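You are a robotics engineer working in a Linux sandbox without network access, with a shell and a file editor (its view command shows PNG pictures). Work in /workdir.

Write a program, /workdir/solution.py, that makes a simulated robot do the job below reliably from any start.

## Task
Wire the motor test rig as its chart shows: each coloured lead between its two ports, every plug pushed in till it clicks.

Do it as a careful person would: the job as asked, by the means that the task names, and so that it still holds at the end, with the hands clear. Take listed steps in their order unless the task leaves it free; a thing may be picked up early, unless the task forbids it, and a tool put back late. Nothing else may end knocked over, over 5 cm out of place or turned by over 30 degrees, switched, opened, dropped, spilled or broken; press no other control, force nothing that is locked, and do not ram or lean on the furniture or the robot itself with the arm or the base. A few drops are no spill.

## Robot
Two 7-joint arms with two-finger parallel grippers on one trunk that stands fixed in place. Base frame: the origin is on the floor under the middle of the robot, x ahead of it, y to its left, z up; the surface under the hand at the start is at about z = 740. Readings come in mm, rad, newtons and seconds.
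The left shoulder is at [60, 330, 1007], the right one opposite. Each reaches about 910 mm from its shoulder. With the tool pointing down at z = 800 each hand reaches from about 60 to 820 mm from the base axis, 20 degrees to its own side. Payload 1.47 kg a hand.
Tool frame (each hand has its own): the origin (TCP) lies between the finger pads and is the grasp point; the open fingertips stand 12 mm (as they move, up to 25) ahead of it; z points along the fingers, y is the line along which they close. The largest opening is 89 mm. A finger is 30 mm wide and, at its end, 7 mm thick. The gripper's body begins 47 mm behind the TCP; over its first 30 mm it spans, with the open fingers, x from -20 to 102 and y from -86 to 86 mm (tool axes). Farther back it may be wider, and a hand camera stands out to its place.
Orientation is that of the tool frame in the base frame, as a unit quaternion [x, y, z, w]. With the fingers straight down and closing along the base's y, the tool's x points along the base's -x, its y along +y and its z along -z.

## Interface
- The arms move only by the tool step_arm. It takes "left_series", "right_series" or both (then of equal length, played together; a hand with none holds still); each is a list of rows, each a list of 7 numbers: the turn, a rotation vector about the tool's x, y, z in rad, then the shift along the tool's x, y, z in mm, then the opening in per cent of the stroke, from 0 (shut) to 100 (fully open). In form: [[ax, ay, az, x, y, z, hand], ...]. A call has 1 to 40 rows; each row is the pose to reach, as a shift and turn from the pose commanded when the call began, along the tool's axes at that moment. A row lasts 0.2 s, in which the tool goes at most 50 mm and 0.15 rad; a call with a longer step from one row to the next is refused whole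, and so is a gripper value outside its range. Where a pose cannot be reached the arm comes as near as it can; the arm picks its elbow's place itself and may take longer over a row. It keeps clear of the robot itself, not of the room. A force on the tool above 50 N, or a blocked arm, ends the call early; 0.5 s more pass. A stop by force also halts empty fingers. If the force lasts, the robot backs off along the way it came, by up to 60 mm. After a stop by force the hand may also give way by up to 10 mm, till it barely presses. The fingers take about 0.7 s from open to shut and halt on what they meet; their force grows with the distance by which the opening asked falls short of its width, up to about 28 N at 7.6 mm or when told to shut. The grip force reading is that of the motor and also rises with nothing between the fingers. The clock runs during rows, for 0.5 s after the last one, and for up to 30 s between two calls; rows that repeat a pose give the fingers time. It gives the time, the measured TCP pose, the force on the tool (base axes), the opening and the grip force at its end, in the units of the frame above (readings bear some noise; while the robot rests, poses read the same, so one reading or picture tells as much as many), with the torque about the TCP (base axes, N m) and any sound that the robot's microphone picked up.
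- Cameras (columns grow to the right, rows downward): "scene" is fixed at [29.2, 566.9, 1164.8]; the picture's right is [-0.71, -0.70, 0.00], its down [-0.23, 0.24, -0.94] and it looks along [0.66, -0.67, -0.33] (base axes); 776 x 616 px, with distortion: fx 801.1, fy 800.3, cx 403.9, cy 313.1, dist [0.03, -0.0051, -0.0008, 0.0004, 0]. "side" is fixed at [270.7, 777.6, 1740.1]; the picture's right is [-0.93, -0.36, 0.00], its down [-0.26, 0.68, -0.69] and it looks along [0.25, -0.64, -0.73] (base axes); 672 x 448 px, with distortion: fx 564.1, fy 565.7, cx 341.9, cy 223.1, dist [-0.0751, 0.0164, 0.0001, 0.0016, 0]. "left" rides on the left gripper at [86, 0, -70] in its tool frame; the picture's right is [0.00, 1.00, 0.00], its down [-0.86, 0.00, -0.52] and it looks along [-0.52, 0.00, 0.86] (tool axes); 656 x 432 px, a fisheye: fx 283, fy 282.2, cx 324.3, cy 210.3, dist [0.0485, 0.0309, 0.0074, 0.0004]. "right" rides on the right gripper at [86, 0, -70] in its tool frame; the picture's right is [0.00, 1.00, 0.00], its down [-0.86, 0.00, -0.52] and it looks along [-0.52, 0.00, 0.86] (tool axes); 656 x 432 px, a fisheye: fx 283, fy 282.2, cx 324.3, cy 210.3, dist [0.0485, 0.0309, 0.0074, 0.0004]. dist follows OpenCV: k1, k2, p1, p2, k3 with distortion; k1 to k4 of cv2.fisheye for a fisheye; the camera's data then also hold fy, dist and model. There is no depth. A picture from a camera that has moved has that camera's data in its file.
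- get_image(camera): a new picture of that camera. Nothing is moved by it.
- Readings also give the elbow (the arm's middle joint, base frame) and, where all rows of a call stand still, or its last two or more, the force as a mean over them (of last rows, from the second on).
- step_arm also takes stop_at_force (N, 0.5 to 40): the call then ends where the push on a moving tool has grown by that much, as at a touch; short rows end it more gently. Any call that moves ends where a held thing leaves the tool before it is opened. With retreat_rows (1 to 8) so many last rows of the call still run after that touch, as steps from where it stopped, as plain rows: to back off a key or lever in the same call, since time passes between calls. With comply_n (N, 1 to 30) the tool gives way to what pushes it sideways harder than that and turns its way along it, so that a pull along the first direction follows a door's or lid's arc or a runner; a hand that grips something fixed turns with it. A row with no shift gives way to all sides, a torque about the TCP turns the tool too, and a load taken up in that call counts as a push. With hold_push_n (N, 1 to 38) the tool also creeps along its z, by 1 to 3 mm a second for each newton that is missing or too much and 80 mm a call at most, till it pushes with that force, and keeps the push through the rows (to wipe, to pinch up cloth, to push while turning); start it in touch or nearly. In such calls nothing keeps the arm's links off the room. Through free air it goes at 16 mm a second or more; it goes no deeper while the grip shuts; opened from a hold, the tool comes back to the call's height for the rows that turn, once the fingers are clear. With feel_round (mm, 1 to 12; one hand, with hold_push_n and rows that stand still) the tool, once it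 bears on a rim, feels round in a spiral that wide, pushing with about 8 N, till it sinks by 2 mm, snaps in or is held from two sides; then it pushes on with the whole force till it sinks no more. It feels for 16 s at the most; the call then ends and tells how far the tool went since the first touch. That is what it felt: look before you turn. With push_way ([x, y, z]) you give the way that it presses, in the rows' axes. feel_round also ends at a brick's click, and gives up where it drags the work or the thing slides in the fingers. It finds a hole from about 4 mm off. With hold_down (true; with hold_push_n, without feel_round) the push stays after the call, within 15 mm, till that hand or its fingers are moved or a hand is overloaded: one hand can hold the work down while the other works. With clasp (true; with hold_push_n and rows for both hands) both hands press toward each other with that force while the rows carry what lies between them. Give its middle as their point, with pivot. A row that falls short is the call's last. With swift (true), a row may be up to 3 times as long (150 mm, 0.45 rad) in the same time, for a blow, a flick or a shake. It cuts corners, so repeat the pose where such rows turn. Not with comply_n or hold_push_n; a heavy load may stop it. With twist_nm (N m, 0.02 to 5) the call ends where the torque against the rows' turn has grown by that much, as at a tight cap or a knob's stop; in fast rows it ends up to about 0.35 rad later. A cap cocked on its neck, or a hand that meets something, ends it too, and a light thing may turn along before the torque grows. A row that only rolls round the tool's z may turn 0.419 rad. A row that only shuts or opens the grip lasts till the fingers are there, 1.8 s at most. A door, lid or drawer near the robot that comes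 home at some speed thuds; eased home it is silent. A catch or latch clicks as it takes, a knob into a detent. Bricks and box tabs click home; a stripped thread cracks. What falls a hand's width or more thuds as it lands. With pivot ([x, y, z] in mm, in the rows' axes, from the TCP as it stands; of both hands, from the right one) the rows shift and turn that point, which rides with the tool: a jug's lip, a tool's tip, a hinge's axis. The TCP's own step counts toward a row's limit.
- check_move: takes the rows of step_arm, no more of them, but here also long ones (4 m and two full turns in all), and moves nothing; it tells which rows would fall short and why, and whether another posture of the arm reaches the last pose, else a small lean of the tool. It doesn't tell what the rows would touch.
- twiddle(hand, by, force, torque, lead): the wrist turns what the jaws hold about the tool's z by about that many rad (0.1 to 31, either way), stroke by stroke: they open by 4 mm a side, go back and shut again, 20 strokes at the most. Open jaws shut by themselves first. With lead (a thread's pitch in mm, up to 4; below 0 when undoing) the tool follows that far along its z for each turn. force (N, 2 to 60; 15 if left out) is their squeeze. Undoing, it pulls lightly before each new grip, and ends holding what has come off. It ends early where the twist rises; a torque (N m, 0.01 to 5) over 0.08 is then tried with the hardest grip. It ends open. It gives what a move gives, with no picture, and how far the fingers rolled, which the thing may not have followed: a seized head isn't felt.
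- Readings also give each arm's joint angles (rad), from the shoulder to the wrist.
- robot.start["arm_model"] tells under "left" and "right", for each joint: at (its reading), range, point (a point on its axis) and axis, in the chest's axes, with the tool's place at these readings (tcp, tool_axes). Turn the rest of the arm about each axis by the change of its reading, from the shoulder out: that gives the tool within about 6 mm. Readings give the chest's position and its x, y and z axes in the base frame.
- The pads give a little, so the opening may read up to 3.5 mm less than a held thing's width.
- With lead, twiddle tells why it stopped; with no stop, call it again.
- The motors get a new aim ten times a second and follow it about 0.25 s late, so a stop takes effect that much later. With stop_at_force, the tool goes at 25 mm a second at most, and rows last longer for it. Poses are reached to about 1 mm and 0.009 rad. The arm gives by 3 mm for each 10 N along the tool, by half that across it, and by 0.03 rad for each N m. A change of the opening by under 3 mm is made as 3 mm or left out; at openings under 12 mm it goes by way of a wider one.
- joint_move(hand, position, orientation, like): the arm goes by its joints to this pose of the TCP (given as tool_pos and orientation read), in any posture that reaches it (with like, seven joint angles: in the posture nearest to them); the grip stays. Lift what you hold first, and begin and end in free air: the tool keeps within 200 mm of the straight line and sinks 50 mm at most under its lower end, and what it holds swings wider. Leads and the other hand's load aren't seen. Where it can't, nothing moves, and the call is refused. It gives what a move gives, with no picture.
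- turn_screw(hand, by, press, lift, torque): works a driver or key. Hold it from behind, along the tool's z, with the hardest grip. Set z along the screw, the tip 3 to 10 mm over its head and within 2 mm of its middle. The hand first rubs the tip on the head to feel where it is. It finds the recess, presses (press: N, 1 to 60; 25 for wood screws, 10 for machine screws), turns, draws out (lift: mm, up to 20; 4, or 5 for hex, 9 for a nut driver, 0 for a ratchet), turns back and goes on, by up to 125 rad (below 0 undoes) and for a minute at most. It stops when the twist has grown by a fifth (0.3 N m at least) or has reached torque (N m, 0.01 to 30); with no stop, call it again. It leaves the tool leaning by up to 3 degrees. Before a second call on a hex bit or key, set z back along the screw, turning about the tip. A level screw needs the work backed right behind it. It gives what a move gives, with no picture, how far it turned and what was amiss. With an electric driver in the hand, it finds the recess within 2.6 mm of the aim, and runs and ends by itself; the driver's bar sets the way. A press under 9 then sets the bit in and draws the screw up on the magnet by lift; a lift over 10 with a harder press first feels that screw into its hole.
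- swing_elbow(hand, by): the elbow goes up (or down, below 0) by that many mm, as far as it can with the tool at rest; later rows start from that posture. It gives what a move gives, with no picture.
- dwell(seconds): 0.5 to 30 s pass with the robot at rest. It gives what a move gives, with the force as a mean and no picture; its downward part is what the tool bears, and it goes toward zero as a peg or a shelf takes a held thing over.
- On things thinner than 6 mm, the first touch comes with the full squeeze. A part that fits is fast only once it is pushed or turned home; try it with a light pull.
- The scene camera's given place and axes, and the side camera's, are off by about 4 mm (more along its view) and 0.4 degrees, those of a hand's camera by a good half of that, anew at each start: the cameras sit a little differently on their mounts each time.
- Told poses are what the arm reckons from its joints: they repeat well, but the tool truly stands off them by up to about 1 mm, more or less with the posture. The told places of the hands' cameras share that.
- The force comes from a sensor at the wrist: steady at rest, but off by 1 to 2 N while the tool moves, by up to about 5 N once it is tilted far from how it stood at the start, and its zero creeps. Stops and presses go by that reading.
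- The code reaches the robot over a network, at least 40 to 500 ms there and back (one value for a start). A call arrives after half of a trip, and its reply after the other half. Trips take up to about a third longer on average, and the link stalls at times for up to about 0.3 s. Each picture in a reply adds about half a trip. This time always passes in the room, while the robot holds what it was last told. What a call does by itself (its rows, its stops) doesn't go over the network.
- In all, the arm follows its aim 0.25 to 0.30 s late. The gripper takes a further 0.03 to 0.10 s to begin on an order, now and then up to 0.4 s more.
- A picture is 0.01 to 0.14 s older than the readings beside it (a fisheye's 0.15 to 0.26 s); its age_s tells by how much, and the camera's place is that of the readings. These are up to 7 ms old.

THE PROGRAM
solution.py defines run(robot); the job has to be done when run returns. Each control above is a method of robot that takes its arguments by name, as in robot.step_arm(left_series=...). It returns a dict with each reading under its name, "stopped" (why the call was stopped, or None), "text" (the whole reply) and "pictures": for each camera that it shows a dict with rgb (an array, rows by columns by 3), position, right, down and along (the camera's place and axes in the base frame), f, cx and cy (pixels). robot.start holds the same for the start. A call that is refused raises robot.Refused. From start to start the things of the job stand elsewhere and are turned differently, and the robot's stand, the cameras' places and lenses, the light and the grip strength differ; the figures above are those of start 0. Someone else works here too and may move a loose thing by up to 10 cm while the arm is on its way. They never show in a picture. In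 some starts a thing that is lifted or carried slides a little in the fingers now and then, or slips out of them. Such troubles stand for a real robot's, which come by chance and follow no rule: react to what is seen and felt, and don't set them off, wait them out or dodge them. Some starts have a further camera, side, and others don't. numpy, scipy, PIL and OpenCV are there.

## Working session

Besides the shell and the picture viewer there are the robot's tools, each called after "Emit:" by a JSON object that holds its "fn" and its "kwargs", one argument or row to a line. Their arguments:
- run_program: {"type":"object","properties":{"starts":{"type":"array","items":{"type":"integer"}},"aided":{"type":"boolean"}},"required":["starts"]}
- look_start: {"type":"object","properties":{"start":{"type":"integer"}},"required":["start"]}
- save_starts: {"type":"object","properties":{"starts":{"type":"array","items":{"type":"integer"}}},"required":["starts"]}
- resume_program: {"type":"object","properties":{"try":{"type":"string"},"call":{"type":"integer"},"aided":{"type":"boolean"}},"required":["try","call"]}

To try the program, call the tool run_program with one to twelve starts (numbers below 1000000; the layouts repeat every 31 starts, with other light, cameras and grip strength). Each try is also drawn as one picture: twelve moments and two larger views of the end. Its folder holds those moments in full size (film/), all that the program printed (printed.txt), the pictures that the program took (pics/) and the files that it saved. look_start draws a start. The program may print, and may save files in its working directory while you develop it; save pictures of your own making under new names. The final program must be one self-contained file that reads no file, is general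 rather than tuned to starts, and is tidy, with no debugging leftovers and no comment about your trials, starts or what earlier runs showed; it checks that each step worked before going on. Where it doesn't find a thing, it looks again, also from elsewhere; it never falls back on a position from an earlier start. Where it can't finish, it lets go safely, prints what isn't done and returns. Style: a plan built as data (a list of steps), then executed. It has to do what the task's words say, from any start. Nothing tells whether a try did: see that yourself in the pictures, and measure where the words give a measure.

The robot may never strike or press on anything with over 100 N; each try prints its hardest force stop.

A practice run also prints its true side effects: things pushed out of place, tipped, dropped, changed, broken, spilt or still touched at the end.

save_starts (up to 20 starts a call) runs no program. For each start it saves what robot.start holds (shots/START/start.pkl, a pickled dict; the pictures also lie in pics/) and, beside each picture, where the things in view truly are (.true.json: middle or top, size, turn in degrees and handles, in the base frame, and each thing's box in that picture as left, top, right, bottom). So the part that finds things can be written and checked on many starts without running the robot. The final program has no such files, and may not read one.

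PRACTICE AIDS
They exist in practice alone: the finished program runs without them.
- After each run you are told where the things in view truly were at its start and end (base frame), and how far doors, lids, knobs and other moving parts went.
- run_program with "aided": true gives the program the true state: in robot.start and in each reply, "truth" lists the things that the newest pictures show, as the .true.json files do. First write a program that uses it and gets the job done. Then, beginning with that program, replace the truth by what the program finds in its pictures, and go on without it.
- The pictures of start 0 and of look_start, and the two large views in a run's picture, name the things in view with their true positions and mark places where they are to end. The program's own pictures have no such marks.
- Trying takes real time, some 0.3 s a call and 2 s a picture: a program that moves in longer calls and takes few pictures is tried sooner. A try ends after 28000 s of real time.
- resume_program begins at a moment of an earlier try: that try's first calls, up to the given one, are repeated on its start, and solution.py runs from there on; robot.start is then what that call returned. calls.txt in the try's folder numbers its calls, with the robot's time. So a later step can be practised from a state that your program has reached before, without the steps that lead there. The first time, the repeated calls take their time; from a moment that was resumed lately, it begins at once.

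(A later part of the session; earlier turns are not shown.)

View /workdir/view/s.png

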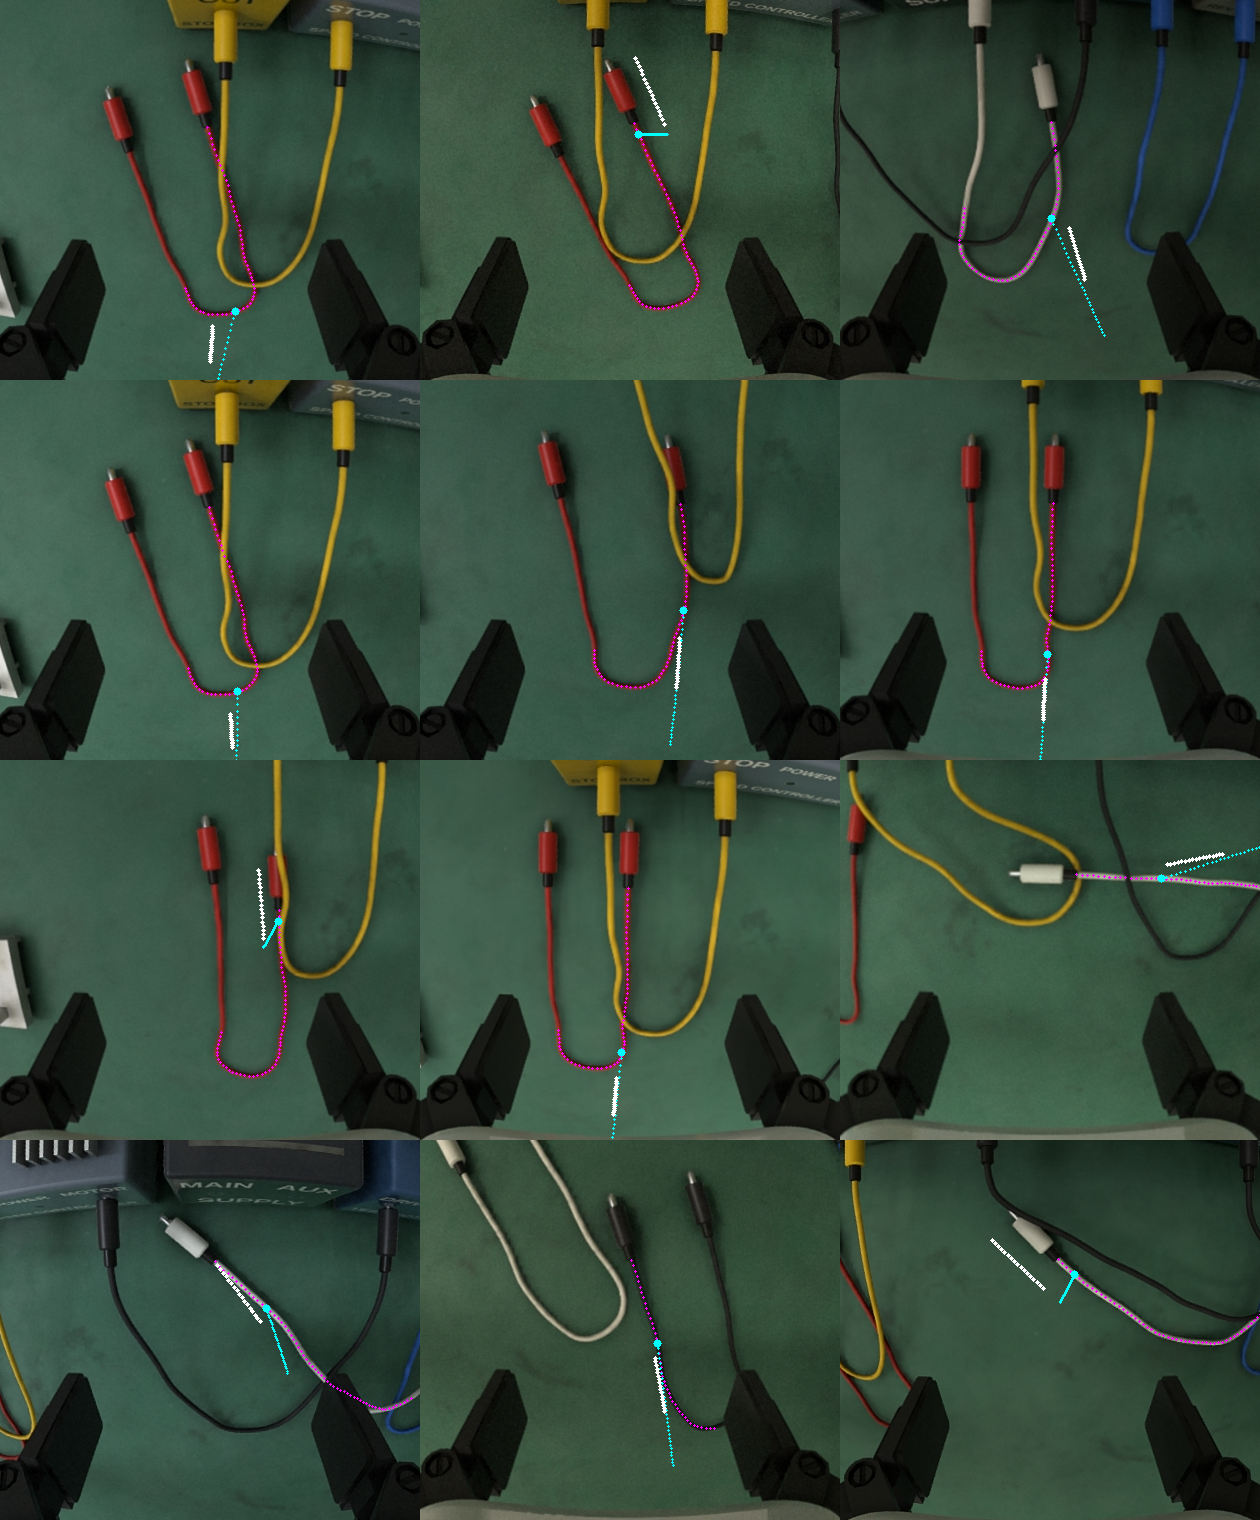

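```bash
cd /workdir; wc -l src/*; cat src/00_head.py src/10_view.py
```

```text
  103 src/00_head.py
  143 src/10_view.py
  114 src/20_rig.py
  133 src/30_plug.py
  102 src/35_cord.py
  234 src/40_arm.py
  529 src/50_job.py
 1358 total
"""Wire the motor test rig as its chart shows.

Lengths are in mm and angles in degrees unless a name says otherwise; places are in the base frame.
"""
import itertools
import time
from dataclasses import dataclass

import cv2
import numpy as np
from scipy import ndimage, optimize
from scipy.spatial.transform import Rotation

# ---------------------------------------------------------------- what the things look like
COLOURS = ("yellow", "red", "black", "white", "blue")
TABLE = 740.0
UP = np.array([0.0, 0.0, 1.0])

# A plug, along its axis from the middle of its coloured body.
BODY_RADIUS, BODY_HALF = 6.0, 14.0
BOOT_RADIUS, BOOT_END = 4.0, -24.0
PIN_LENGTH = {"yellow": 14.0, "blue": 14.0, "red": 9.5, "black": 9.5, "white": 9.5}
PIN_RADIUS = {"yellow": 1.75, "blue": 1.75, "red": 2.75, "black": 2.75, "white": 2.75}
LYING = TABLE + BODY_RADIUS
CORD_RADIUS, CORD_LENGTH = 2.0, 370.0

# The rig, from its leftmost port: depth into the boxes, distance to the right, height above the ports.
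PORT_NAMES = ("stop box OUT", "speed controller STOP", "speed controller POWER", "speed controller MOTOR",
              "supply MAIN", "supply AUX", "test motor DRIVE", "test motor SENSOR",
              "rev counter PULSE", "rev counter POWER")
PORT_ALONG = np.array([0.0, 67, 110, 153, 213, 257, 316, 360, 417, 461])
PORT_RADIUS = np.array([2.0, 2, 3, 3, 3, 3, 3, 2, 2, 3])
PORT_HEIGHT = 38.0
BOXES = ((-30, 30, "yellow"), (45, 177, None), (191, 279, "black"), (293, 381, "blue"), (395, 483, "white"))
WALL_ALONG = 695.0
# What stands up there, as (front, left end, right end, top): boxes, stop button, knob and fins, motor, chart.
SOLIDS = ((-2, -34, 487, 30), (6, -26, 26, 57), (6, 50, 180, 50), (4, 290, 392, 77), (90, 0, 480, 350))

# The chart: where its lines leave the drawn boxes, how far it leans back, and what its inks take from the paper.
CHART_DEPTH, CHART_HEIGHT, CHART_LEAN = 190.0, 137.0, 28.0
INKS = {"yellow": (0.1, 0.3, 0.95), "red": (0.25, 0.68, 0.68), "blue": (0.8, 0.55, 0.15), "black": (0.58, 0.58, 0.58)}

# The hand, in its tool frame.
STROKE = 88.8
FINGER_HALF, FINGER_THICK = 15.0, 7.0
FINGER_EDGES = (((15, 45.5, 12.1), (15, 49.5, 12.1), (0, 0, 1)), ((12, 45.0, 12), (-12, 45.0, 12), (0, -1, 0)),
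                ((-15, 45.3, 8), (-15, 45.3, -20), (0, -1, 0)), ((15, 53.3, 5), (15, 53.3, -12), (0, 1, 0)))

# How an arm that pushes ahead gives way, for each newton: it sags and swerves (mm) and pitches (rad).
SAG, PITCH = 0.26, 0.0012

# ---------------------------------------------------------------- how the work is done
# The fingers' lean, the TCP behind a held body's middle, and the TCP's heights.
LEAN, GRIP_BACK = 10.0, 12.0
CARRY_HEIGHT, LOOK_HEIGHT, REST_HEIGHT = 838.0, 850.0, 950.0
# The bare table that the fingers need on each side of a plug's or a cord's middle, and what a covered plug has.
PLUG_ROOM, CORD_ROOM, COVERED = 17.0, 15.0, 7.0
# Pushes in newtons: to touch, to tell a hole from a wall, to bottom a plug after its click, and the most.
TOUCH, PROBE, FIRM, HARD = 3.0, 14.0, 18.0, 35.0

_print, _log = print, open("log.txt", "w") if __name__ != "lib" else None  # DEV
def print(*a): _print(*a, file=_log, flush=True); _log and str(a[0])[:1] not in " =" and _print(*a)  # DEV


def unit(v):
    return v / np.linalg.norm(v, axis=-1, keepdims=True)


def ramp(x, low, high):
    return np.clip((x - low) / (high - low), 0.0, 1.0)


def wrap(angle):
    return (angle + 180.0) % 360.0 - 180.0


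def heading(yaw):
    """The level unit vector at this yaw, and the one to its left."""
    c, s = np.cos(np.radians(yaw)), np.sin(np.radians(yaw))
    return np.array([c, s, 0.0]), np.array([-s, c, 0.0])


def grid(*axes):
    return np.stack(np.meshgrid(*axes, indexing="ij"), -1).reshape(-1, len(axes)).astype(float)


def span(low, high, step):
    return np.arange(low, high + step / 2, step)


def climb(score, start, steps):
    """The nearest maximum of a score."""
    start = np.asarray(start, float)
    simplex = np.vstack([start, start + np.diag(steps)])
    return optimize.minimize(lambda x: -score(x), start, method="Nelder-Mead",
                             options=dict(initial_simplex=simplex, xatol=0.03, fatol=1e-4)).x


def tip_ahead(opening):
    """How far the fingertips stand ahead of the TCP at this opening."""
    return 25.4 - 13.4 * (max(opening - 10.0, 0.0) / (STROKE - 10.0)) ** 2.5


# ---------------------------------------------------------------- pictures
class Lens:
    """A hand's fisheye camera; it turns points in the camera's axes into pixels and back."""

    def __init__(self, picture):
        self.focal = np.array([picture["f"], picture["fy"]])
        self.centre = np.array([picture["cx"], picture["cy"]])
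        self.dist = np.asarray(picture["dist"], float)
        rows, columns = picture["rgb"].shape[:2]
        plane = (np.stack(np.meshgrid(np.arange(columns), np.arange(rows)), -1) - self.centre) / self.focal
        radius = np.maximum(np.linalg.norm(plane, axis=-1), 1e-9)
        angles = np.linspace(0.0, 1.5, 600)
        angle = np.interp(radius, self._bend(angles), angles)
        self.rays = np.dstack([plane * (np.sin(angle) / radius)[..., None], np.cos(angle)])
        self.field = angle < 1.06

    def _bend(self, angle):
        return angle * np.polyval(np.r_[self.dist[::-1], 1.0], angle * angle)

    def pixels(self, points):
        radius = np.maximum(np.hypot(points[..., 0], points[..., 1]), 1e-9)
        bent = self._bend(np.minimum(np.arctan2(radius, points[..., 2]), 1.5))
        return points[..., :2] * (bent / radius)[..., None] * self.focal + self.centre


def lookup(image, pixels):
    """Interpolated values of a picture at any array of pixels; 0 outside it."""
    flat = pixels.reshape(-1, 2).astype(np.float32)
    padded = np.pad(flat, ((0, -len(flat) % 1024), (0, 0))).reshape(-1, 1024, 2)
    values = cv2.remap(image, padded, None, cv2.INTER_LINEAR)
    return values.reshape((-1,) + image.shape[2:])[:len(flat)].reshape(pixels.shape[:-1] + image.shape[2:])


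def picture_axes(picture):
    return np.array([picture["right"], picture["down"], picture["along"]], float)


class HandCamera:
    """The camera on a hand, with its place on the mount."""

    def __init__(self, picture, tool_pos, tool_rot):
        self.lens = Lens(picture)
        self.axes = tool_rot.inv().apply(picture_axes(picture))
        self.told = tool_rot.inv().apply(picture["position"] - tool_pos)
        self.place = self.told.copy()

    def pixels(self, tool_points, place=None):
        return self.lens.pixels((tool_points - (self.place if place is None else place)) @ self.axes.T)

    def calibrate(self, pictures):
        """Find the camera's place on the hand from the outline of the open fingers."""
        grey = np.mean([picture["rgb"][..., 1] for picture in pictures], axis=0).astype(np.float32)
        grey = np.log(cv2.GaussianBlur(grey, (0, 0), 1.0) + 5.0)
        points, normals = [], []
        for (first, last, normal), side in itertools.product(FINGER_EDGES, (1, -1)):
            points.append(np.linspace(first, last, 12) * (1, side, 1))
            normals.append(np.tile(np.multiply(normal, (0.7, 0.7 * side, 0.7)), (12, 1)))
        points, normals = np.vstack(points), np.vstack(normals)

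        def contrast(place):
            outside = lookup(grey, self.pixels(points + normals, place))
            return np.clip(outside - lookup(grey, self.pixels(points - normals, place)), -0.3, 0.6).mean(-1)

        places = self.told + grid(span(-8, 8, 1), span(-7, 7, 1), span(-8, 8, 1))
        self.place = climb(contrast, places[contrast(places[:, None]).argmax()], (0.5, 0.5, 0.5))

    def unhidden(self, opening):
        """The pixels that the hand itself does not cover."""
        half, tip = opening / 2, tip_ahead(opening)
        parts = [grid((-17, 17), (half - 1, half + 10), (tip + 1.5, tip - 45)),
                 grid((-14, 14), (half - 1, half + 22), (tip - 29, tip - 60)),
                 np.vstack([grid((-14, 16), (half - 1, half + 24), (tip - 38, tip - 55)),
                            grid((-14, 16), (4, 38 + 0.55 * half), (-44, -48))])]
        hidden = np.zeros(self.lens.field.shape, np.uint8)
        for part, side in itertools.product(parts, (1, -1)):
            outline = np.round(self.pixels(part * (1, side, 1))).astype(np.int32)
            cv2.fillConvexPoly(hidden, cv2.convexHull(outline), 1)
        hidden[int(self.pixels(np.array([30.0, 0.0, -43.0]))[1]):] = 1
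        return self.lens.field & (cv2.dilate(hidden, np.ones((3, 3), np.uint8)) == 0)


class View:
    """One picture of a hand's camera, sorted into the table and the five colours of the leads."""

    def __init__(self, camera, picture, opening):
        self.lens = camera.lens
        self.axes = picture_axes(picture)
        self.tool_axes = self.axes.T @ camera.axes
        self.tool_pos = picture["position"] - self.tool_axes @ camera.told
        self.origin = self.tool_pos + self.tool_axes @ camera.place
        self.seen = camera.unhidden(opening).astype(np.float32)
        self.rgb = picture["rgb"].astype(np.float32)
        self.grey = np.log(cv2.GaussianBlur(self.rgb.mean(-1), (0, 0), 0.5) + 6.0)
        self._sort_colours()

    def _sort_colours(self):
        """Colours are judged against the green of the table round them, which takes out light and colour cast."""
        smooth = cv2.GaussianBlur(self.rgb, (0, 0), 0.7) + 4.0
        logs = np.log(cv2.GaussianBlur(smooth, (0, 0), 0.8))
        tint = logs[..., ::2] - logs[..., 1:2]
        rays = self.lens.rays[::4, ::4] @ self.axes
        ground = self.origin + rays * ((TABLE - self.origin[2]) / np.minimum(rays[..., 2], -1e-3))[..., None]
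        bench = (self.seen[::4, ::4] > 0) & (ground[..., 0] > 250) & (ground[..., 0] < 690) & (abs(ground[..., 1]) < 450)
        tint = tint - np.median(tint[::4, ::4][bench], axis=0)
        table = cv2.erode((abs(tint).max(-1) < 0.15) * self.seen, np.ones((3, 3), np.uint8))

        def around(image):
            small = cv2.resize(image, None, fx=0.125, fy=0.125, interpolation=cv2.INTER_AREA)
            small = cv2.GaussianBlur(small, (0, 0), 3.0) + 0.02 * cv2.GaussianBlur(small, (0, 0), 15.0)
            return cv2.resize(small, image.shape[1::-1]) + 1e-9

        self.ratio = smooth * around(table)[..., None] / around(smooth * table[..., None])
        red, green, blue = np.moveaxis(self.ratio, -1, 0)
        redness, blueness = np.log(red / green), np.log(blue / green)
        yellowish = ramp(-blueness, 0.1, 0.3)
        reddish = ramp(redness, 0.55, 0.8) * ramp(blueness + 0.4 * redness, -0.1, 0.2)
        bluish = ramp(blueness - redness, 0.1, 0.3)
        greyish = (1 - yellowish) * (1 - reddish) * (1 - bluish)
        tinge = np.log(cv2.GaussianBlur(0.75 * red + 0.25 * blue, (0, 0), 0.7) / cv2.GaussianBlur(green, (0, 0), 0.7))
        maps = {"yellow": ramp((red + green) / 2 - blue, 0.2, 1.1) * yellowish * (1 - reddish),
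                "red": ramp(red - green, 0.3, 1.3) * reddish,
                "blue": ramp(blue - red, 0.2, 0.9) * bluish,
                "white": ramp(green + np.minimum(tinge, 0.3), 1.25, 1.95) * ramp(tinge, 0.08, 0.2) * greyish,
                "black": (ramp(1 - green + np.minimum(tinge, 0.3), 0.22, 0.6) * ramp(tinge, 0.03, 0.13)
                          * ramp(red, 1.35, 1.05) * greyish)}
        maps["thing"] = np.maximum.reduce([ramp(tinge, 0.12, 0.26), ramp(blueness - redness, 0.2, 0.45), *maps.values()])
        self.maps = {name: (image * self.seen).astype(np.float32) for name, image in maps.items()}

    def pixels(self, points):
        return self.lens.pixels((points - self.origin) @ self.axes.T)


def colours_at(views, points, names):
    """How much of each colour the views show at these points, and how many of the views see them."""
    totals, count = {name: 0.0 for name in names}, 0.0
    for view in views:
        pixels = view.pixels(points)
        count = count + lookup(view.seen, pixels)
        for name in names:
            totals[name] = totals[name] + lookup(view.maps[name], pixels)
    return {name: total / np.maximum(count, 0.5) for name, total in totals.items()}, count
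```

```bash
cd /workdir; cat src/20_rig.py src/30_plug.py
```

```text
# ---------------------------------------------------------------- the rig and its chart
@dataclass
class Rig:
    """The place of the leftmost port, and the yaw of the way into the ports."""
    origin: np.ndarray
    yaw: float

    def point(self, depth=0.0, along=0.0, height=0.0):
        inward, left = heading(self.yaw)
        return (self.origin + np.multiply.outer(depth, inward) - np.multiply.outer(along, left)
                + np.multiply.outer(height, UP))

    def local(self, points):
        inward, left = heading(self.yaw)
        return (points - self.origin) @ np.array([inward, -left, UP]).T

    def off_boxes(self, points, margin):
        depth, along, _ = np.moveaxis(self.local(points), -1, 0)
        return (depth < -margin) | (along < BOXES[0][0] - 30.0) | (along > BOXES[-1][1] + 30.0)


def find_boxes(views):
    """The rig's rough place from the colours of its boxes, or None."""
    marks = []
    for first, last, colour in BOXES:
        for along in np.linspace(first + 6, last - 6, 4):
            marks += [((0, along, -32), "thing", 1), ((-9, along, -PORT_HEIGHT), "thing", -1)]
            if colour:
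                marks += [((0, along, height), colour, 1) for height in (-8, 8)]
        if colour:
            marks += [((0, along, height), colour, -1) for along in (first - 7, last + 7) for height in (-8, 8)]
    local, signs = np.array([m[0] for m in marks], float), np.array([m[2] for m in marks])
    names = np.array([m[1] for m in marks])

    def match(places, yaw):
        points = Rig(np.array([0.0, 0.0, TABLE + PORT_HEIGHT]), yaw).point(*local.T) + places[:, None]
        found, _ = colours_at(views, points, set(names))
        return sum((found[name] * signs)[:, names == name].sum(1) for name in found) / (signs > 0).sum()

    places = grid(span(600, 800, 5), span(0, 380, 5), [0])
    score, place, yaw = max(((s.max(), places[s.argmax()], yaw) for yaw in span(-9, 9, 3) for s in [match(places, yaw)]),
                            key=lambda found: found[0])
    x, y, yaw = climb(lambda p: match(np.array([[p[0], p[1], 0.0]]), p[2])[0], (place[0], place[1], yaw), (3, 3, 1))
    return Rig(np.array([x, y, TABLE + PORT_HEIGHT]), yaw) if score > 0.3 else None


def hole_contrast(views, rig, shifts):
    """How much darker the ports' holes are than their rims, for each shift of the rig and each port."""
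    turn = np.radians(span(0, 330, 30))
    total, count = 0.0, 0.0
    for view in views:
        grey = []
        for radii in (PORT_RADIUS[:, None] + 0.8, PORT_RADIUS[:, None] * 0.45):
            ring = rig.point(0.0, PORT_ALONG[:, None] + radii * np.cos(turn), radii * np.sin(turn))
            grey.append(lookup(view.grey, view.pixels(ring + shifts[:, None, None])))
        middle = rig.point(along=PORT_ALONG)
        weight = (lookup(view.seen, view.pixels(middle + shifts[:, None])) > 0.99) * (
            200.0 / np.linalg.norm(middle - view.origin, axis=-1)) ** 4
        step = np.clip(grey[0] - grey[1].mean(-1, keepdims=True), -0.5, 0.8)
        total, count = total + weight * (step.mean(-1) - 0.5 * step.std(-1)), count + weight
    return total / np.maximum(count, 0.3)


def find_ports(views, rough):
    """The rig's exact place from the holes of its ports, or None."""
    middle = PORT_ALONG[-1] / 2

    def turned(yaw):
        return Rig(rough.point(along=middle) + middle * heading(yaw)[1], yaw)

    shifts = grid(span(-10, 10, 1), span(-8, 8, 1), [0])
    _, shift, yaw = max(((s.max(), shifts[s.argmax()], yaw) for yaw in rough.yaw + span(-2, 2, 0.4)
                         for s in [hole_contrast(views, turned(yaw), shifts).sum(1)]), key=lambda found: found[0])
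    x, y, yaw = climb(lambda p: hole_contrast(views, turned(p[2]), np.array([[p[0], p[1], 0.0]])).sum(),
                      (*shift[:2], yaw), (0.7, 0.7, 0.2))
    rig = Rig(turned(yaw).origin + (x, y, 0.0), yaw)
    holes = hole_contrast(views, rig, np.zeros((1, 3)))[0]
    print("  holes", holes.round(2), rig.origin, round(yaw, 2))  # DEV
    return rig if (holes > 0.05).sum() >= 5 else None


def chart_inks(view, rig):
    """What the line from each port of the chart takes from the paper's colour, and whether the view sees it."""
    us, vs, lean = span(-20, 500, 1), span(-50, 50, 2), np.radians(CHART_LEAN)
    v, u = np.meshgrid(vs, us, indexing="ij")
    pixels = view.pixels(rig.point(CHART_DEPTH + v * np.sin(lean), u, CHART_HEIGHT + v * np.cos(lean)))
    board = ndimage.uniform_filter(lookup(view.rgb, pixels), (9, 3, 1))
    seen = ndimage.minimum_filter(lookup(view.seen, pixels), (9, 27)) > 0.99
    paper = np.minimum(np.roll(board, 12, axis=1), np.roll(board, -12, axis=1))
    seen &= paper.min(-1) > 0.6 * np.percentile(board.min(-1), 80)
    ink = (1.0 - board / np.maximum(paper, 1.0)) * seen[..., None]
    fits = grid(span(15, 100, 1), span(0.74, 0.83, 0.004))
    columns = np.round(fits[:, :1] + fits[:, 1:] * PORT_ALONG - us[0]).astype(int)
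    score = np.clip(ink.max(-1), 0.0, 1.0)[:, columns].sum(-1)
    row, fit = np.unravel_index(score.argmax(), score.shape)
    print("  chart", vs[row], fits[fit], score.max().round(2))  # DEV
    return ink[row, columns[fit]], seen[row, columns[fit]] & (score.max() > 2.0)


def read_chart(views, rig):
    """The two ports of each colour, or None if the views leave a doubt."""
    readings = [chart_inks(view, rig) for view in views]
    colours = []
    for port in range(len(PORT_ALONG)):
        inks = [ink[port] for ink, seen in readings if seen[port]]
        if not inks:
            return None
        ink = np.mean(inks, axis=0)
        print("  ink", ink.round(2))  # DEV
        colours.append("white" if ink.max() < 0.27 else max(INKS, key=lambda name: ink @ unit(np.array(INKS[name]))))
    chart = {colour: tuple(port for port, name in enumerate(colours) if name == colour) for colour in COLOURS}
    return chart if all(len(ports) == 2 for ports in chart.values()) else None


# ---------------------------------------------------------------- plugs
@dataclass
class Plug:
    """A plug: the middle of its body, the yaw of its pin and how well the pictures bear it out."""
    colour: str
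    place: np.ndarray
    yaw: float
    match: float = 0.0
    room: float = np.inf

    def point(self, ahead=0.0, left=0.0, up=0.0):
        forward, sideways = heading(self.yaw)
        return (self.place + np.multiply.outer(ahead, forward) + np.multiply.outer(left, sideways)
                + np.multiply.outer(up, UP))

    def __str__(self):
        return "%s plug at (%.0f, %.0f, %.0f), yaw %.0f" % (self.colour, *self.place, self.yaw) + " m%.2f" % self.match


def outline(origin, rays, place, axis, colour, blur):
    """How much of each ray meets a plug's body, boot and pin, and how far along the axis it passes."""
    cosine = rays @ axis
    sine = np.sqrt(np.maximum(1 - cosine ** 2, 1e-6))
    offset = origin - place
    across = abs(rays @ np.cross(offset, axis)) / sine
    along = (offset @ axis - cosine * (rays @ offset)) / sine ** 2

    def cylinder(radius, first, last):
        reach = np.sqrt(np.maximum(radius ** 2 - across ** 2, 0.0)) * abs(cosine) / sine
        depth = np.minimum(radius - across, np.minimum(along + reach - first, last - along + reach) * sine)
        return ramp(depth, -blur, blur)

    body = cylinder(BODY_RADIUS, -BODY_HALF, BODY_HALF)
    boot = cylinder(BOOT_RADIUS, BOOT_END, -BODY_HALF)
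    pin = cylinder(PIN_RADIUS[colour], BODY_HALF, BODY_HALF + PIN_LENGTH[colour])
    boot, pin = np.where(cosine > 0, boot, boot * (1 - body)), np.where(cosine > 0, pin * (1 - body), pin)
    return body * (1 - boot) * (1 - pin), boot, pin, along, across


def plug_match(views, rig, plug):
    """A function that tells how well a plug of this colour near this place agrees with the views (1 at best)."""
    patches, least = [], 1.0
    for view in views:
        rays = view.lens.rays @ view.axes
        way = plug.place - view.origin
        distance = np.linalg.norm(way)
        near = (rays @ (way / distance) > np.cos(34.0 / distance)) & (view.seen > 0)
        ground = view.origin + rays[near] * ((TABLE - view.origin[2]) / np.minimum(rays[near][:, 2:], -1e-3))
        near[near] = rig.off_boxes(ground, 1.0)
        if near.sum() > 0.3 * np.pi * (34.0 / distance * view.lens.focal[0]) ** 2:
            own, black = view.maps[plug.colour][near], view.maps["black"][near]
            other = np.maximum.reduce([view.maps[name][near] for name in COLOURS if name not in (plug.colour, "black")])
            patches.append((view.origin, rays[near], own, black, other, 1.2 * distance / view.lens.focal[0]))
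            least += 200.0 * (view.lens.focal[0] / distance) ** 2

    def match(place, axis):
        gain = size = 0.0
        for origin, rays, own, black, other, blur in patches:
            body, boot, pin, along, across = outline(origin, rays, place, axis, plug.colour, blur)
            rim = (ramp(across, 10.0, 9.0) * ramp(along, BOOT_END - 1, BOOT_END + 2) * ramp(along, 32.0, 30.0)
                   * (1 - body - boot - pin))
            gain += (body * (2 * own + 0.7 * other - 1) + boot * (2 * black + 0.7 * other - 1) - rim * own).sum()
            if plug.colour == "black":
                gain -= (pin * own).sum() * 0.3
            else:
                gain -= ((boot + pin) * own).sum()
            size += (body + boot).sum()
        return gain / max(size, least)

    return match


def fit_plug(views, rig, guess):
    match = plug_match(views, rig, guess)
    x, y, yaw = climb(lambda p: match(np.array([p[0], p[1], guess.place[2]]), heading(p[2])[0]),
                      (*guess.place[:2], guess.yaw), (1.5, 1.5, 4))
    place = np.array([x, y, guess.place[2]])
    return Plug(guess.colour, place, wrap(yaw), match(place, heading(yaw)[0]))


def plug_in_port(view, rig, port, colour):
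    """The plug that stands in a port as a view from above shows it, or None."""
    home = Plug(colour, rig.point(-BODY_HALF, PORT_ALONG[port]), rig.yaw)
    match, inward = plug_match([view], rig, home), heading(rig.yaw)[0]
    places = home.point(*grid(span(-12, 3, 1.5), (-2, 0, 2)).T)
    plug = fit_plug([view], rig, Plug(colour, max(places, key=lambda place: match(place, inward)), rig.yaw))
    depth, along, _ = rig.local(plug.place)
    print("  port", port, plug, "gap %.1f side %.1f" % (-BODY_HALF - depth, along - PORT_ALONG[port]))  # DEV
    inside = depth > -BODY_HALF - PIN_LENGTH[colour] and abs(along - PORT_ALONG[port]) < 5.0
    return plug if plug.match > 0.25 and inside and abs(wrap(plug.yaw - rig.yaw)) < 15.0 else None


def find_plugs(views, rig, colour):
    """The plugs of this colour that lie on the table, the surest first."""
    xs, ys = rig.origin[0] + span(-440, 30, 1.5), rig.origin[1] - span(-165, WALL_ALONG - 30, 1.5)
    points = grid(xs, ys, [LYING])
    found, _ = colours_at(views, points, [colour])
    plan = (found[colour] * rig.off_boxes(points, 5.0)).reshape(len(xs), len(ys)).astype(np.float32)
    thick = cv2.GaussianBlur(cv2.erode(cv2.GaussianBlur(plan, (0, 0), 0.8), np.ones((3, 3), np.uint8)), (0, 0), 3.0)
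    peaks = np.argwhere((thick == ndimage.maximum_filter(thick, 13)) & (thick > 0.25))
    peaks = sorted(peaks, key=lambda peak: -thick[tuple(peak)])[:8]

    body, flanks = grid(span(-11, 11, 3.7), (-3.5, 0, 3.5)), grid(span(-10, 10, 5), (-10, 10))
    boot, waist, front = grid((-21, -18), (-1.5, 1.5)), grid((-23, -20), (-7.5, 7.5)), grid((20, 24, 33, 37), (-4, 0, 4))
    cord = grid((-29, -33, -37), [0])
    marks = np.vstack([body, flanks, boot, waist, front, cord])
    own = np.concatenate([np.full(len(part), weight / len(part)) for part, weight in (
        (body, 1.0), (flanks, -0.5), (boot, 0.0 if colour == "black" else -0.3), (waist, -0.3), (front, -0.6), (cord, 0.3))])
    dark = np.concatenate([np.zeros(len(body) + len(flanks)), np.full(len(boot), 0.3 / len(boot)),
                           np.zeros(len(waist) + len(front) + len(cord))])
    plugs = []
    for row, column in peaks:
        places = grid(xs[row] + span(-8, 8, 2), ys[column] + span(-8, 8, 2), [LYING])
        yaws = span(0, 352, 8)
        offsets = np.array([Plug(colour, np.zeros(3), yaw).point(*marks.T) for yaw in yaws])
        found, _ = colours_at(views, places[:, None, None] + offsets, {colour, "black"})
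        score = found[colour] @ own + found["black"] @ dark
        place, yaw = np.unravel_index(score.argmax(), score.shape)
        if score.max() > 0.4:
            plugs.append(fit_plug(views, rig, Plug(colour, places[place], yaws[yaw])))
    kept = []
    for plug in sorted(plugs, key=lambda plug: -plug.match):
        possible = rig.off_boxes(plug.point(np.array([BOOT_END, BODY_HALF + PIN_LENGTH[colour]])), -4.0).all()
        if plug.match > 0.15 and possible and not any(overlap(plug, other) for other in kept):
            kept.append(plug)
    return kept


def overlap(one, other):
    marks = span(-12, 12, 4)
    return np.linalg.norm(one.point(marks)[:, None] - other.point(marks), axis=-1).min() < 7.0
```

```bash
cd /workdir; cat src/35_cord.py src/40_arm.py
```

```text
# ---------------------------------------------------------------- cords
def trace_cord(views, plug, length):
    """Points 4 mm apart on the middle line of the cord that leaves a plug, as far as it can be followed."""
    turns = np.radians(span(-24, 24, 6))
    paths, bearings, scores = plug.point(BOOT_END)[None, None], np.radians([plug.yaw + 180.0]), np.zeros(1)
    for count in range(1, int(length / 4) + 1):
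        bearings = (bearings[:, None] + turns).ravel()
        forward = np.stack([np.cos(bearings), np.sin(bearings), 0 * bearings], -1)
        points = np.repeat(paths[:, -1], len(turns), axis=0) + 4.0 * forward
        points[:, 2] = max(TABLE + CORD_RADIUS, LYING - 0.5 * count)
        samples = points[:, None] + np.cross(UP, forward)[:, None] * np.array([-1.5, 0.0, 1.5])[:, None]
        shown = colours_at(views, samples, [plug.colour])[0][plug.colour].mean(1)
        scores = (scores[:, None] - 2.0 * turns ** 2).ravel() + shown
        order = np.argsort(-scores)
        cells = np.round(np.c_[points[order, :2] / 1.5, bearings[order] / 0.15])
        keep = order[np.sort(np.unique(cells, axis=0, return_index=True)[1])[:150]]
        paths = np.concatenate([paths[keep // len(turns)], points[keep, None]], axis=1)
        bearings, scores = bearings[keep], scores[keep]
    shown = colours_at(views, paths[0], [plug.colour])[0][plug.colour]
    path = paths[0, :np.argmax(np.cumsum(shown - 0.2)) + 1]
    path[1:-1] = (path[:-2] + 2 * path[1:-1] + path[2:]) / 4
    return path


def distances(points, others):
    return np.linalg.norm(points[:, None, :2] - others[:, :2], axis=-1)


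def hanging_loop(rig, ports):
    """Where a lead will roughly hang once it is plugged in."""
    first, last = PORT_ALONG[list(ports)]
    turn = np.radians(span(0, 180, 3))
    depth = 0.45 * np.sqrt(max(CORD_LENGTH ** 2 - (last - first) ** 2, 0.0))
    return rig.point(BOOT_END - BODY_HALF - depth * np.sin(turn), (first + last - (last - first) * np.cos(turn)) / 2, 0 * turn)


def best_order(views, rig, chart, plugs):
    """The order of the leads in which the fewest are dragged along, hemmed in or covered by those before them."""
    bodies, lines, shown = {}, {}, {}
    for colour in COLOURS:
        bodies[colour] = [plug.point(span(-20, 14, 4)) for plug in plugs[colour]]
        cords = [trace_cord(views, plug, CORD_LENGTH / 2) for plug in plugs[colour]]
        lines[colour] = np.vstack(bodies[colour] + cords + [np.full((1, 3), 1e4 * (1 + len(lines)))])
        values = colours_at(views, lines[colour], [colour])[0][colour]
        shown[colour] = values / max(np.median(values), 0.1)
    harm = {}
    for first, later in itertools.permutations(COLOURS, 2):
        gaps = distances(lines[first], lines[later])
        crossings = np.argwhere((gaps < 3.0) & (gaps == ndimage.minimum_filter(gaps, 7)))
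        beneath = any(shown[first][one] < shown[later][other] for one, other in crossings)
        hemmed_in = sum(distances(body, lines[later]).min() < 19.0 for body in bodies[first])
        covered = sum(ramp(distances(body, hanging_loop(rig, chart[first])).min(), 30.0, 12.0) for body in bodies[later])
        harm[first, later] = 3.0 * beneath + hemmed_in + covered
        if harm[first, later] > 0.5: print("  harm", first, later, beneath, hemmed_in, round(covered, 1))  # DEV
    return min(itertools.permutations(COLOURS), key=lambda order: sum(map(harm.get, itertools.combinations(order, 2))))


def side_room(view, plug):
    """How far the table is bare on both sides of a plug's middle line, where the fingers go."""
    ahead, left = grid(span(-24, 9, 3), np.r_[span(-30, -10, 0.5), span(10, 30, 0.5)]).T
    taken = lookup(view.seen - view.maps["thing"], view.pixels(plug.point(ahead, left))) < 0.45
    return np.r_[abs(left[taken]), 30.0].min()


def clearance(view, bare, plug, cord):
    """A function that tells how far points are from whatever is not bare table, leaving out one plug and its cord.

    It is given a function that tells at which of the view's pixels the table counts as bare."""
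    cell, low = 1.5, plug.place[:2] - (330.0, 270.0)
    xs, ys = low[0] + span(0, 450, cell), low[1] + span(0, 540, cell)
    taken = ~bare(view.pixels(grid(xs, ys, [TABLE + 2 * CORD_RADIUS])))
    taken = taken.reshape(len(xs), len(ys)).astype(np.uint8)
    for line, radius in ((plug.point(span(BOOT_END, 26, 5)), BODY_RADIUS), (cord, CORD_RADIUS)):
        corners = np.round((line[:, 1::-1] - low[::-1]) / cell).astype(np.int32)
        cv2.polylines(taken, [corners], False, 0, int(2 * (radius + 3.0) / cell))
    taken = cv2.morphologyEx(taken, cv2.MORPH_OPEN, np.ones((2, 2), np.uint8))
    gaps = np.minimum(cell * cv2.distanceTransform(1 - taken, cv2.DIST_L2, 3), 40.0)
    return lambda points: 40.0 - lookup(40.0 - gaps, (points[..., 1::-1] - low[::-1]) / cell)


def finger_room(gaps, others, spot, yaw):
    """How far the table is bare on both sides of a spot, all along the fingers; others are points to keep off as well."""
    axes = np.array(heading(yaw))
    offsets = grid(span(-FINGER_HALF - 3, FINGER_HALF + 3, 3), span(-30, 30, 1))
    taken = np.vstack([offsets[gaps(spot + offsets @ axes) < 1.0], (others - spot) @ axes.T, [(0.0, 30.0)]])
    return abs(taken[abs(taken[:, 0]) < FINGER_HALF + 4, 1]).min()


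def dragged(plug, spot, length, shifts):
    """Where a plug ends and which way it points, for each shift of a spot this far along its cord.

    A short piece of cord carries the plug along stiffly; a longer one first straightens and then tows it."""
    boot, nose = (np.tile(plug.point(ahead), (len(shifts), 1)) for ahead in (BOOT_END, 4.0))
    if length < 20.0:
        return plug.place + shifts, unit(nose - boot)
    for share in np.linspace(0.05, 1.0, 20):
        leash = spot + share * shifts - boot
        boot = boot + leash * np.maximum(1.0 - length / np.linalg.norm(leash, axis=1, keepdims=True), 0.0)
        nose = boot + (4.0 - BOOT_END) * unit(nose - boot)
    return boot - BOOT_END * unit(nose - boot), unit(nose - boot)


# ---------------------------------------------------------------- arms
def tool_rotation(yaw=0.0, tilt=0.0, roll=0.0):
    """Fingers down with the camera behind; tilt swings the fingers forward, roll swings them to the left."""
    return Rotation.from_euler("ZXY", [yaw, roll, 180.0 - tilt], degrees=True)


def grip_rotation(yaw, lean=LEAN):
    """The working attitude: the camera leads in the direction of yaw, and the fingers lean that way."""
    return tool_rotation(yaw + 180.0, -lean)


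def between(start, end, step=40.0, turn=0.12):
    """Evenly spaced poses on the straight way to the end pose."""
    twist = (start[1].inv() * end[1]).as_rotvec()
    count = int(max(1, np.ceil(np.linalg.norm(end[0] - start[0]) / step), np.ceil(np.linalg.norm(twist) / turn)))
    return [(start[0] + (end[0] - start[0]) * k / count, start[1] * Rotation.from_rotvec(twist * k / count))
            for k in range(1, count + 1)]


def raised(pose, height):
    return np.r_[pose[0][:2], height], pose[1]


def shifted(pose, shift):
    return pose[0] + shift, pose[1]


def hand_points(pose, opening):
    """Points on the outside of the fingers, their links, the gripper's body and the camera."""
    half, tip = opening / 2, tip_ahead(opening)
    points = np.vstack([grid((-FINGER_HALF, FINGER_HALF), [half + FINGER_THICK], (tip, tip - 18, tip - 35)),
                        grid((-12, 12), [half + 24], (tip - 38, tip - 55)),
                        grid((-24, 24), (0, 30, 52 + 0.8 * half), (-42, -75)),
                        grid((70, 88, 106), (0, 16), (-58, -90))])
    return pose[0] + pose[1].apply(np.vstack([points, points * (1, -1, 1)]))


class Chain:
    """An arm's joints, to tell beforehand what posture a move leads to and whether that is sound."""

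    def __init__(self, start, side):
        model = start["arm_model"][side]
        self.outward = 1.0 if side == "left" else -1.0
        chest = np.array(start["chest position"])
        self.at, self.limits = np.array(model["at"]), np.array(model["range"])
        self.points, self.axes = np.array(model["point"]) + chest, unit(np.array(model["axis"]))
        self.tcp, self.tool = np.array(model["tcp"]) + chest, np.array(model["tool_axes"]).T
        self.wall = -np.inf

    def frames(self, angles):
        turn, shift, points, axes = np.eye(3), np.zeros(3), [], []
        for point, axis, change in zip(self.points, self.axes, angles - self.at):
            points.append(turn @ point + shift)
            axes.append(turn @ axis)
            turn = turn @ cv2.Rodrigues(axis * change)[0]
            shift = points[-1] - turn @ point
        return turn @ self.tcp + shift, turn @ self.tool, np.array(points), np.array(axes)

    def approach(self, angles, pose, rounds, free=np.ones(7)):
        """The least change of the free joints that reaches a pose, or None."""
        target = pose[1].as_matrix()
        for _ in range(rounds):
            tcp, tool, points, axes = self.frames(angles)
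            error = np.r_[pose[0] - tcp, 200.0 * cv2.Rodrigues(target @ tool.T)[0].ravel()]
            if np.linalg.norm(error) < 0.3:
                return angles
            jacobian = np.r_[np.cross(axes, tcp - points).T, 200.0 * axes.T] * free
            change = jacobian.T @ np.linalg.solve(jacobian @ jacobian.T + 4.0 * np.eye(6), error)
            angles = angles + change * min(1.0, 0.4 / abs(change).max())
        return None

    def bearing(self, pos):
        return np.degrees(np.arctan2(*(pos - self.points[0])[1::-1]))

    def posture(self, pose):
        """The posture with the elbow straight up that reaches a pose, or None if it isn't sound."""
        bearing = self.bearing(pose[0])
        yaw = np.degrees(np.arctan2(*pose[1].apply([-1, 0, 0])[1::-1]))
        wrist = np.radians(wrap(180.0 + self.outward * (yaw - bearing)))
        seed = np.array([-self.outward * np.radians(bearing), 0.4, 0.0, 2.0, 0.0, 0.8, wrist])
        angles = self.approach(seed, pose, 25, np.array([1, 1, 0, 1, 1, 1, 1]))
        if angles is None:
            return None
        angles[6] = np.radians(wrap(np.degrees(angles[6])))
        return angles if self.sound(angles) else None

    def follow(self, angles, poses):
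        """The posture after a row of poses, or None if one on the way isn't sound."""
        for pose in poses:
            angles = self.approach(angles, pose, 8)
            if angles is None or not self.sound(angles, 0.0):
                return None
        return angles

    def allows(self, first, *poses):
        """Whether the arm can take up the first pose and go on in straight lines through the others."""
        angles, path = self.posture(first), [first]
        for pose in poses:
            path += between(path[-1], pose, 60.0, 0.3)
        return angles is not None and self.follow(angles, path[1:]) is not None

    def sound(self, angles, spare=0.04):
        within = ((angles > self.limits[:, 0] + 0.01 + spare) & (angles < self.limits[:, 1] - 0.01 - spare)).all()
        return within and angles[3] > 0.7 + 2 * spare and angles[5] > 0.15 and self.wall_gap(angles) > 12.0 + 200 * spare

    def wall_gap(self, angles):
        """How far the elbow's housing, the wrist and the hand stay from the wall on the right."""
        tcp, _, points, axes = self.frames(angles)
        return min(points[3, 1] - 75.0 * abs(axes[3, 1]) - 52.0, points[5, 1] - 115.0, tcp[1] - 110.0) - self.wall


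class Trouble(Exception):
    """A step that did not work out."""


class Hand:
    """One arm with its gripper and camera."""

    def __init__(self, robot, side):
        self.robot, self.side = robot, side
        self.chain = Chain(robot.start, side)
        self.clicks = 0
        self._read(robot.start)
        self.aim = (self.pos, self.rot)
        self.opening, self.idle = self.width, self.force
        self.rig = self.rest = None
        self.camera = HandCamera(robot.start["pictures"][side], self.pos, self.rot)

    def _read(self, reply):
        self.pos = np.array(reply[self.side + "_tool_pos"], float)
        self.rot = Rotation.from_quat(reply[self.side + "_orientation"])
        self.angles = np.array(reply[self.side + "_joint angles"], float)
        self.width = reply[self.side + "_grip_width"]
        self.force = np.array(reply[self.side + "_contact_force"], float)
        self.stopped = reply["stopped"] or ""
        self.clicks += "snap" in str(reply.get("heard"))
        odd = {k: v for k, v in reply.items() if k not in self.robot.start and "allow" not in k and "stopped" not in k and "mean" not in k}  # DEV
        print("    t%.0f %s %s y%.0f w%.1f F%s q%s gap%.0f %s %s" % (reply["t"], self.side[0], self.pos, self.rot.as_euler("ZYX", degrees=True)[0], self.width, self.force, self.angles[[2, 6]], min(self.chain.wall_gap(self.angles), 999), self.stopped[self.stopped.find(':') + 1:][:90], odd or ""))  # DEV

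    def picture(self):
        time.sleep(0.3)
        reply = self.robot.get_image(camera=self.side)
        self.truth = reply.get("truth")  # DEV
        self.shots = getattr(self, "shots", []) + [(reply["pictures"][self.side], self.width, self.truth)]  # DEV
        return reply["pictures"][self.side]

    def view(self):
        return View(self.camera, self.picture(), self.width)

    def move(self, *poses, opening=None, step=40.0, rest=0, **options):
        """Go along straight lines through the poses; True if nothing stopped the call."""
        self.opening = self.opening if opening is None else opening
        path = [self.aim]
        for pose in poses or [self.aim]:
            path += between(path[-1], pose, step)
        path = path[1:] + path[-1:] * rest
        for first in range(0, len(path), 40):
            back = self.aim[1].inv()
            rows = [[*(back * rot).as_rotvec().tolist(), *back.apply(pos - self.aim[0]).tolist(),
                     float(min(100.0, 100.0 * self.opening / STROKE))] for pos, rot in path[first:first + 40]]
            self._read(self.robot.step_arm(**{self.side + "_series": rows}, **options))
            self.aim = path[first:first + 40][-1]
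            if self.stopped or "feel_round" in options:
                self.aim = (self.pos, self.rot)
            elif np.linalg.norm(self.aim[0] - self.pos) > 6.0 > np.linalg.norm(self.force):
                self.aim = (self.pos, self.aim[1])
            if self.stopped:
                return False
        return True

    def grip(self, width):
        """Shut the fingers; True if they halt on something of this width."""
        self.move(opening=0.0, rest=1)
        return abs(self.width - width) < 1.6

    def touch(self, reach):
        """Go slowly toward the rig till something is felt; True if it is."""
        self.idle = self.force
        return not self.move(shifted(self.aim, reach * heading(self.rig.yaw)[0]), step=1.2, stop_at_force=TOUCH)

    def press(self, force, line=None):
        """Push the held plug into the rig in small steps, up to this force or firmly past its click.

        A side force would jam the pin. So each step allows for how the loaded arm gives way, and steers off the
        side force that is left or, if a point of it is given, back onto a straight line."""
        inward, left = heading(self.rig.yaw)
        sag = SAG * (UP - np.sin(np.radians(self.chain.bearing(self.pos) - self.rig.yaw)) * left)
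        rise = 3.0
        for _ in range(24):
            load = self.force - self.idle
            if -load @ inward > (FIRM if self.clicks else force) or (self.aim[0] - self.pos) @ inward > 22.0:
                return
            steer = 0.3 * load if line is None else 0.1 * load + 0.8 * (line - self.pos)
            shift = (2.5 - steer @ inward) * inward + steer + rise * sag
            turn = 0.7 * (grip_rotation(self.rig.yaw) * self.rot.inv()).as_rotvec() - PITCH * rise * left
            if not self.move((self.aim[0] + shift, Rotation.from_rotvec(turn) * self.aim[1]), rest=1):
                return
            rise = np.clip((self.idle + load - self.force) @ inward, 0.0, 5.0)

    def ease(self):
        """Take the push off, where the hand stands."""
        if (self.aim[0] - self.pos) @ heading(self.rig.yaw)[0] > 2.0:
            self.move((self.pos + heading(self.rig.yaw)[0], grip_rotation(self.rig.yaw)), step=6.0, rest=1)

    def fly(self, pose):
        """Go by the joints, through free air, to a pose with the elbow up."""
        angles = self.chain.posture(pose)
        if angles is None:
            raise Trouble("the %s hand has no sound posture at %s" % (self.side, pose[0].round()))
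        try:
            self._read(self.robot.joint_move(hand=self.side, position=pose[0].tolist(),
                                             orientation=pose[1].as_quat().tolist(), like=angles.tolist()))
        except self.robot.Refused as refusal:
            raise Trouble("the %s hand's move was refused: %s" % (self.side, refusal)) from None
        self.aim = pose
        if self.stopped or np.linalg.norm(pose[0] - self.pos) > 6.0:
            self.aim = (self.pos, self.rot)
            raise Trouble("the %s hand was stopped on its way" % self.side)

    def facing_rig(self, pos, tilt):
        """The pose at this place whose camera looks most nearly straight ahead."""
        for turn in (0, 8, 16, 24, 32):
            pose = (pos, tool_rotation(self.chain.outward * turn, tilt))
            angles = self.chain.posture(pose)
            if angles is not None and angles[6] < 0:
                return pose
        raise Trouble("the %s hand cannot look ahead from %s" % (self.side, pos.round()))

    def above(self, place, height=LOOK_HEIGHT):
        """The pose whose camera is straight above a place."""
        rot = grip_rotation(0.0, 15.0)
        return np.r_[(place - rot.apply(self.camera.place))[:2], height], rot
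```

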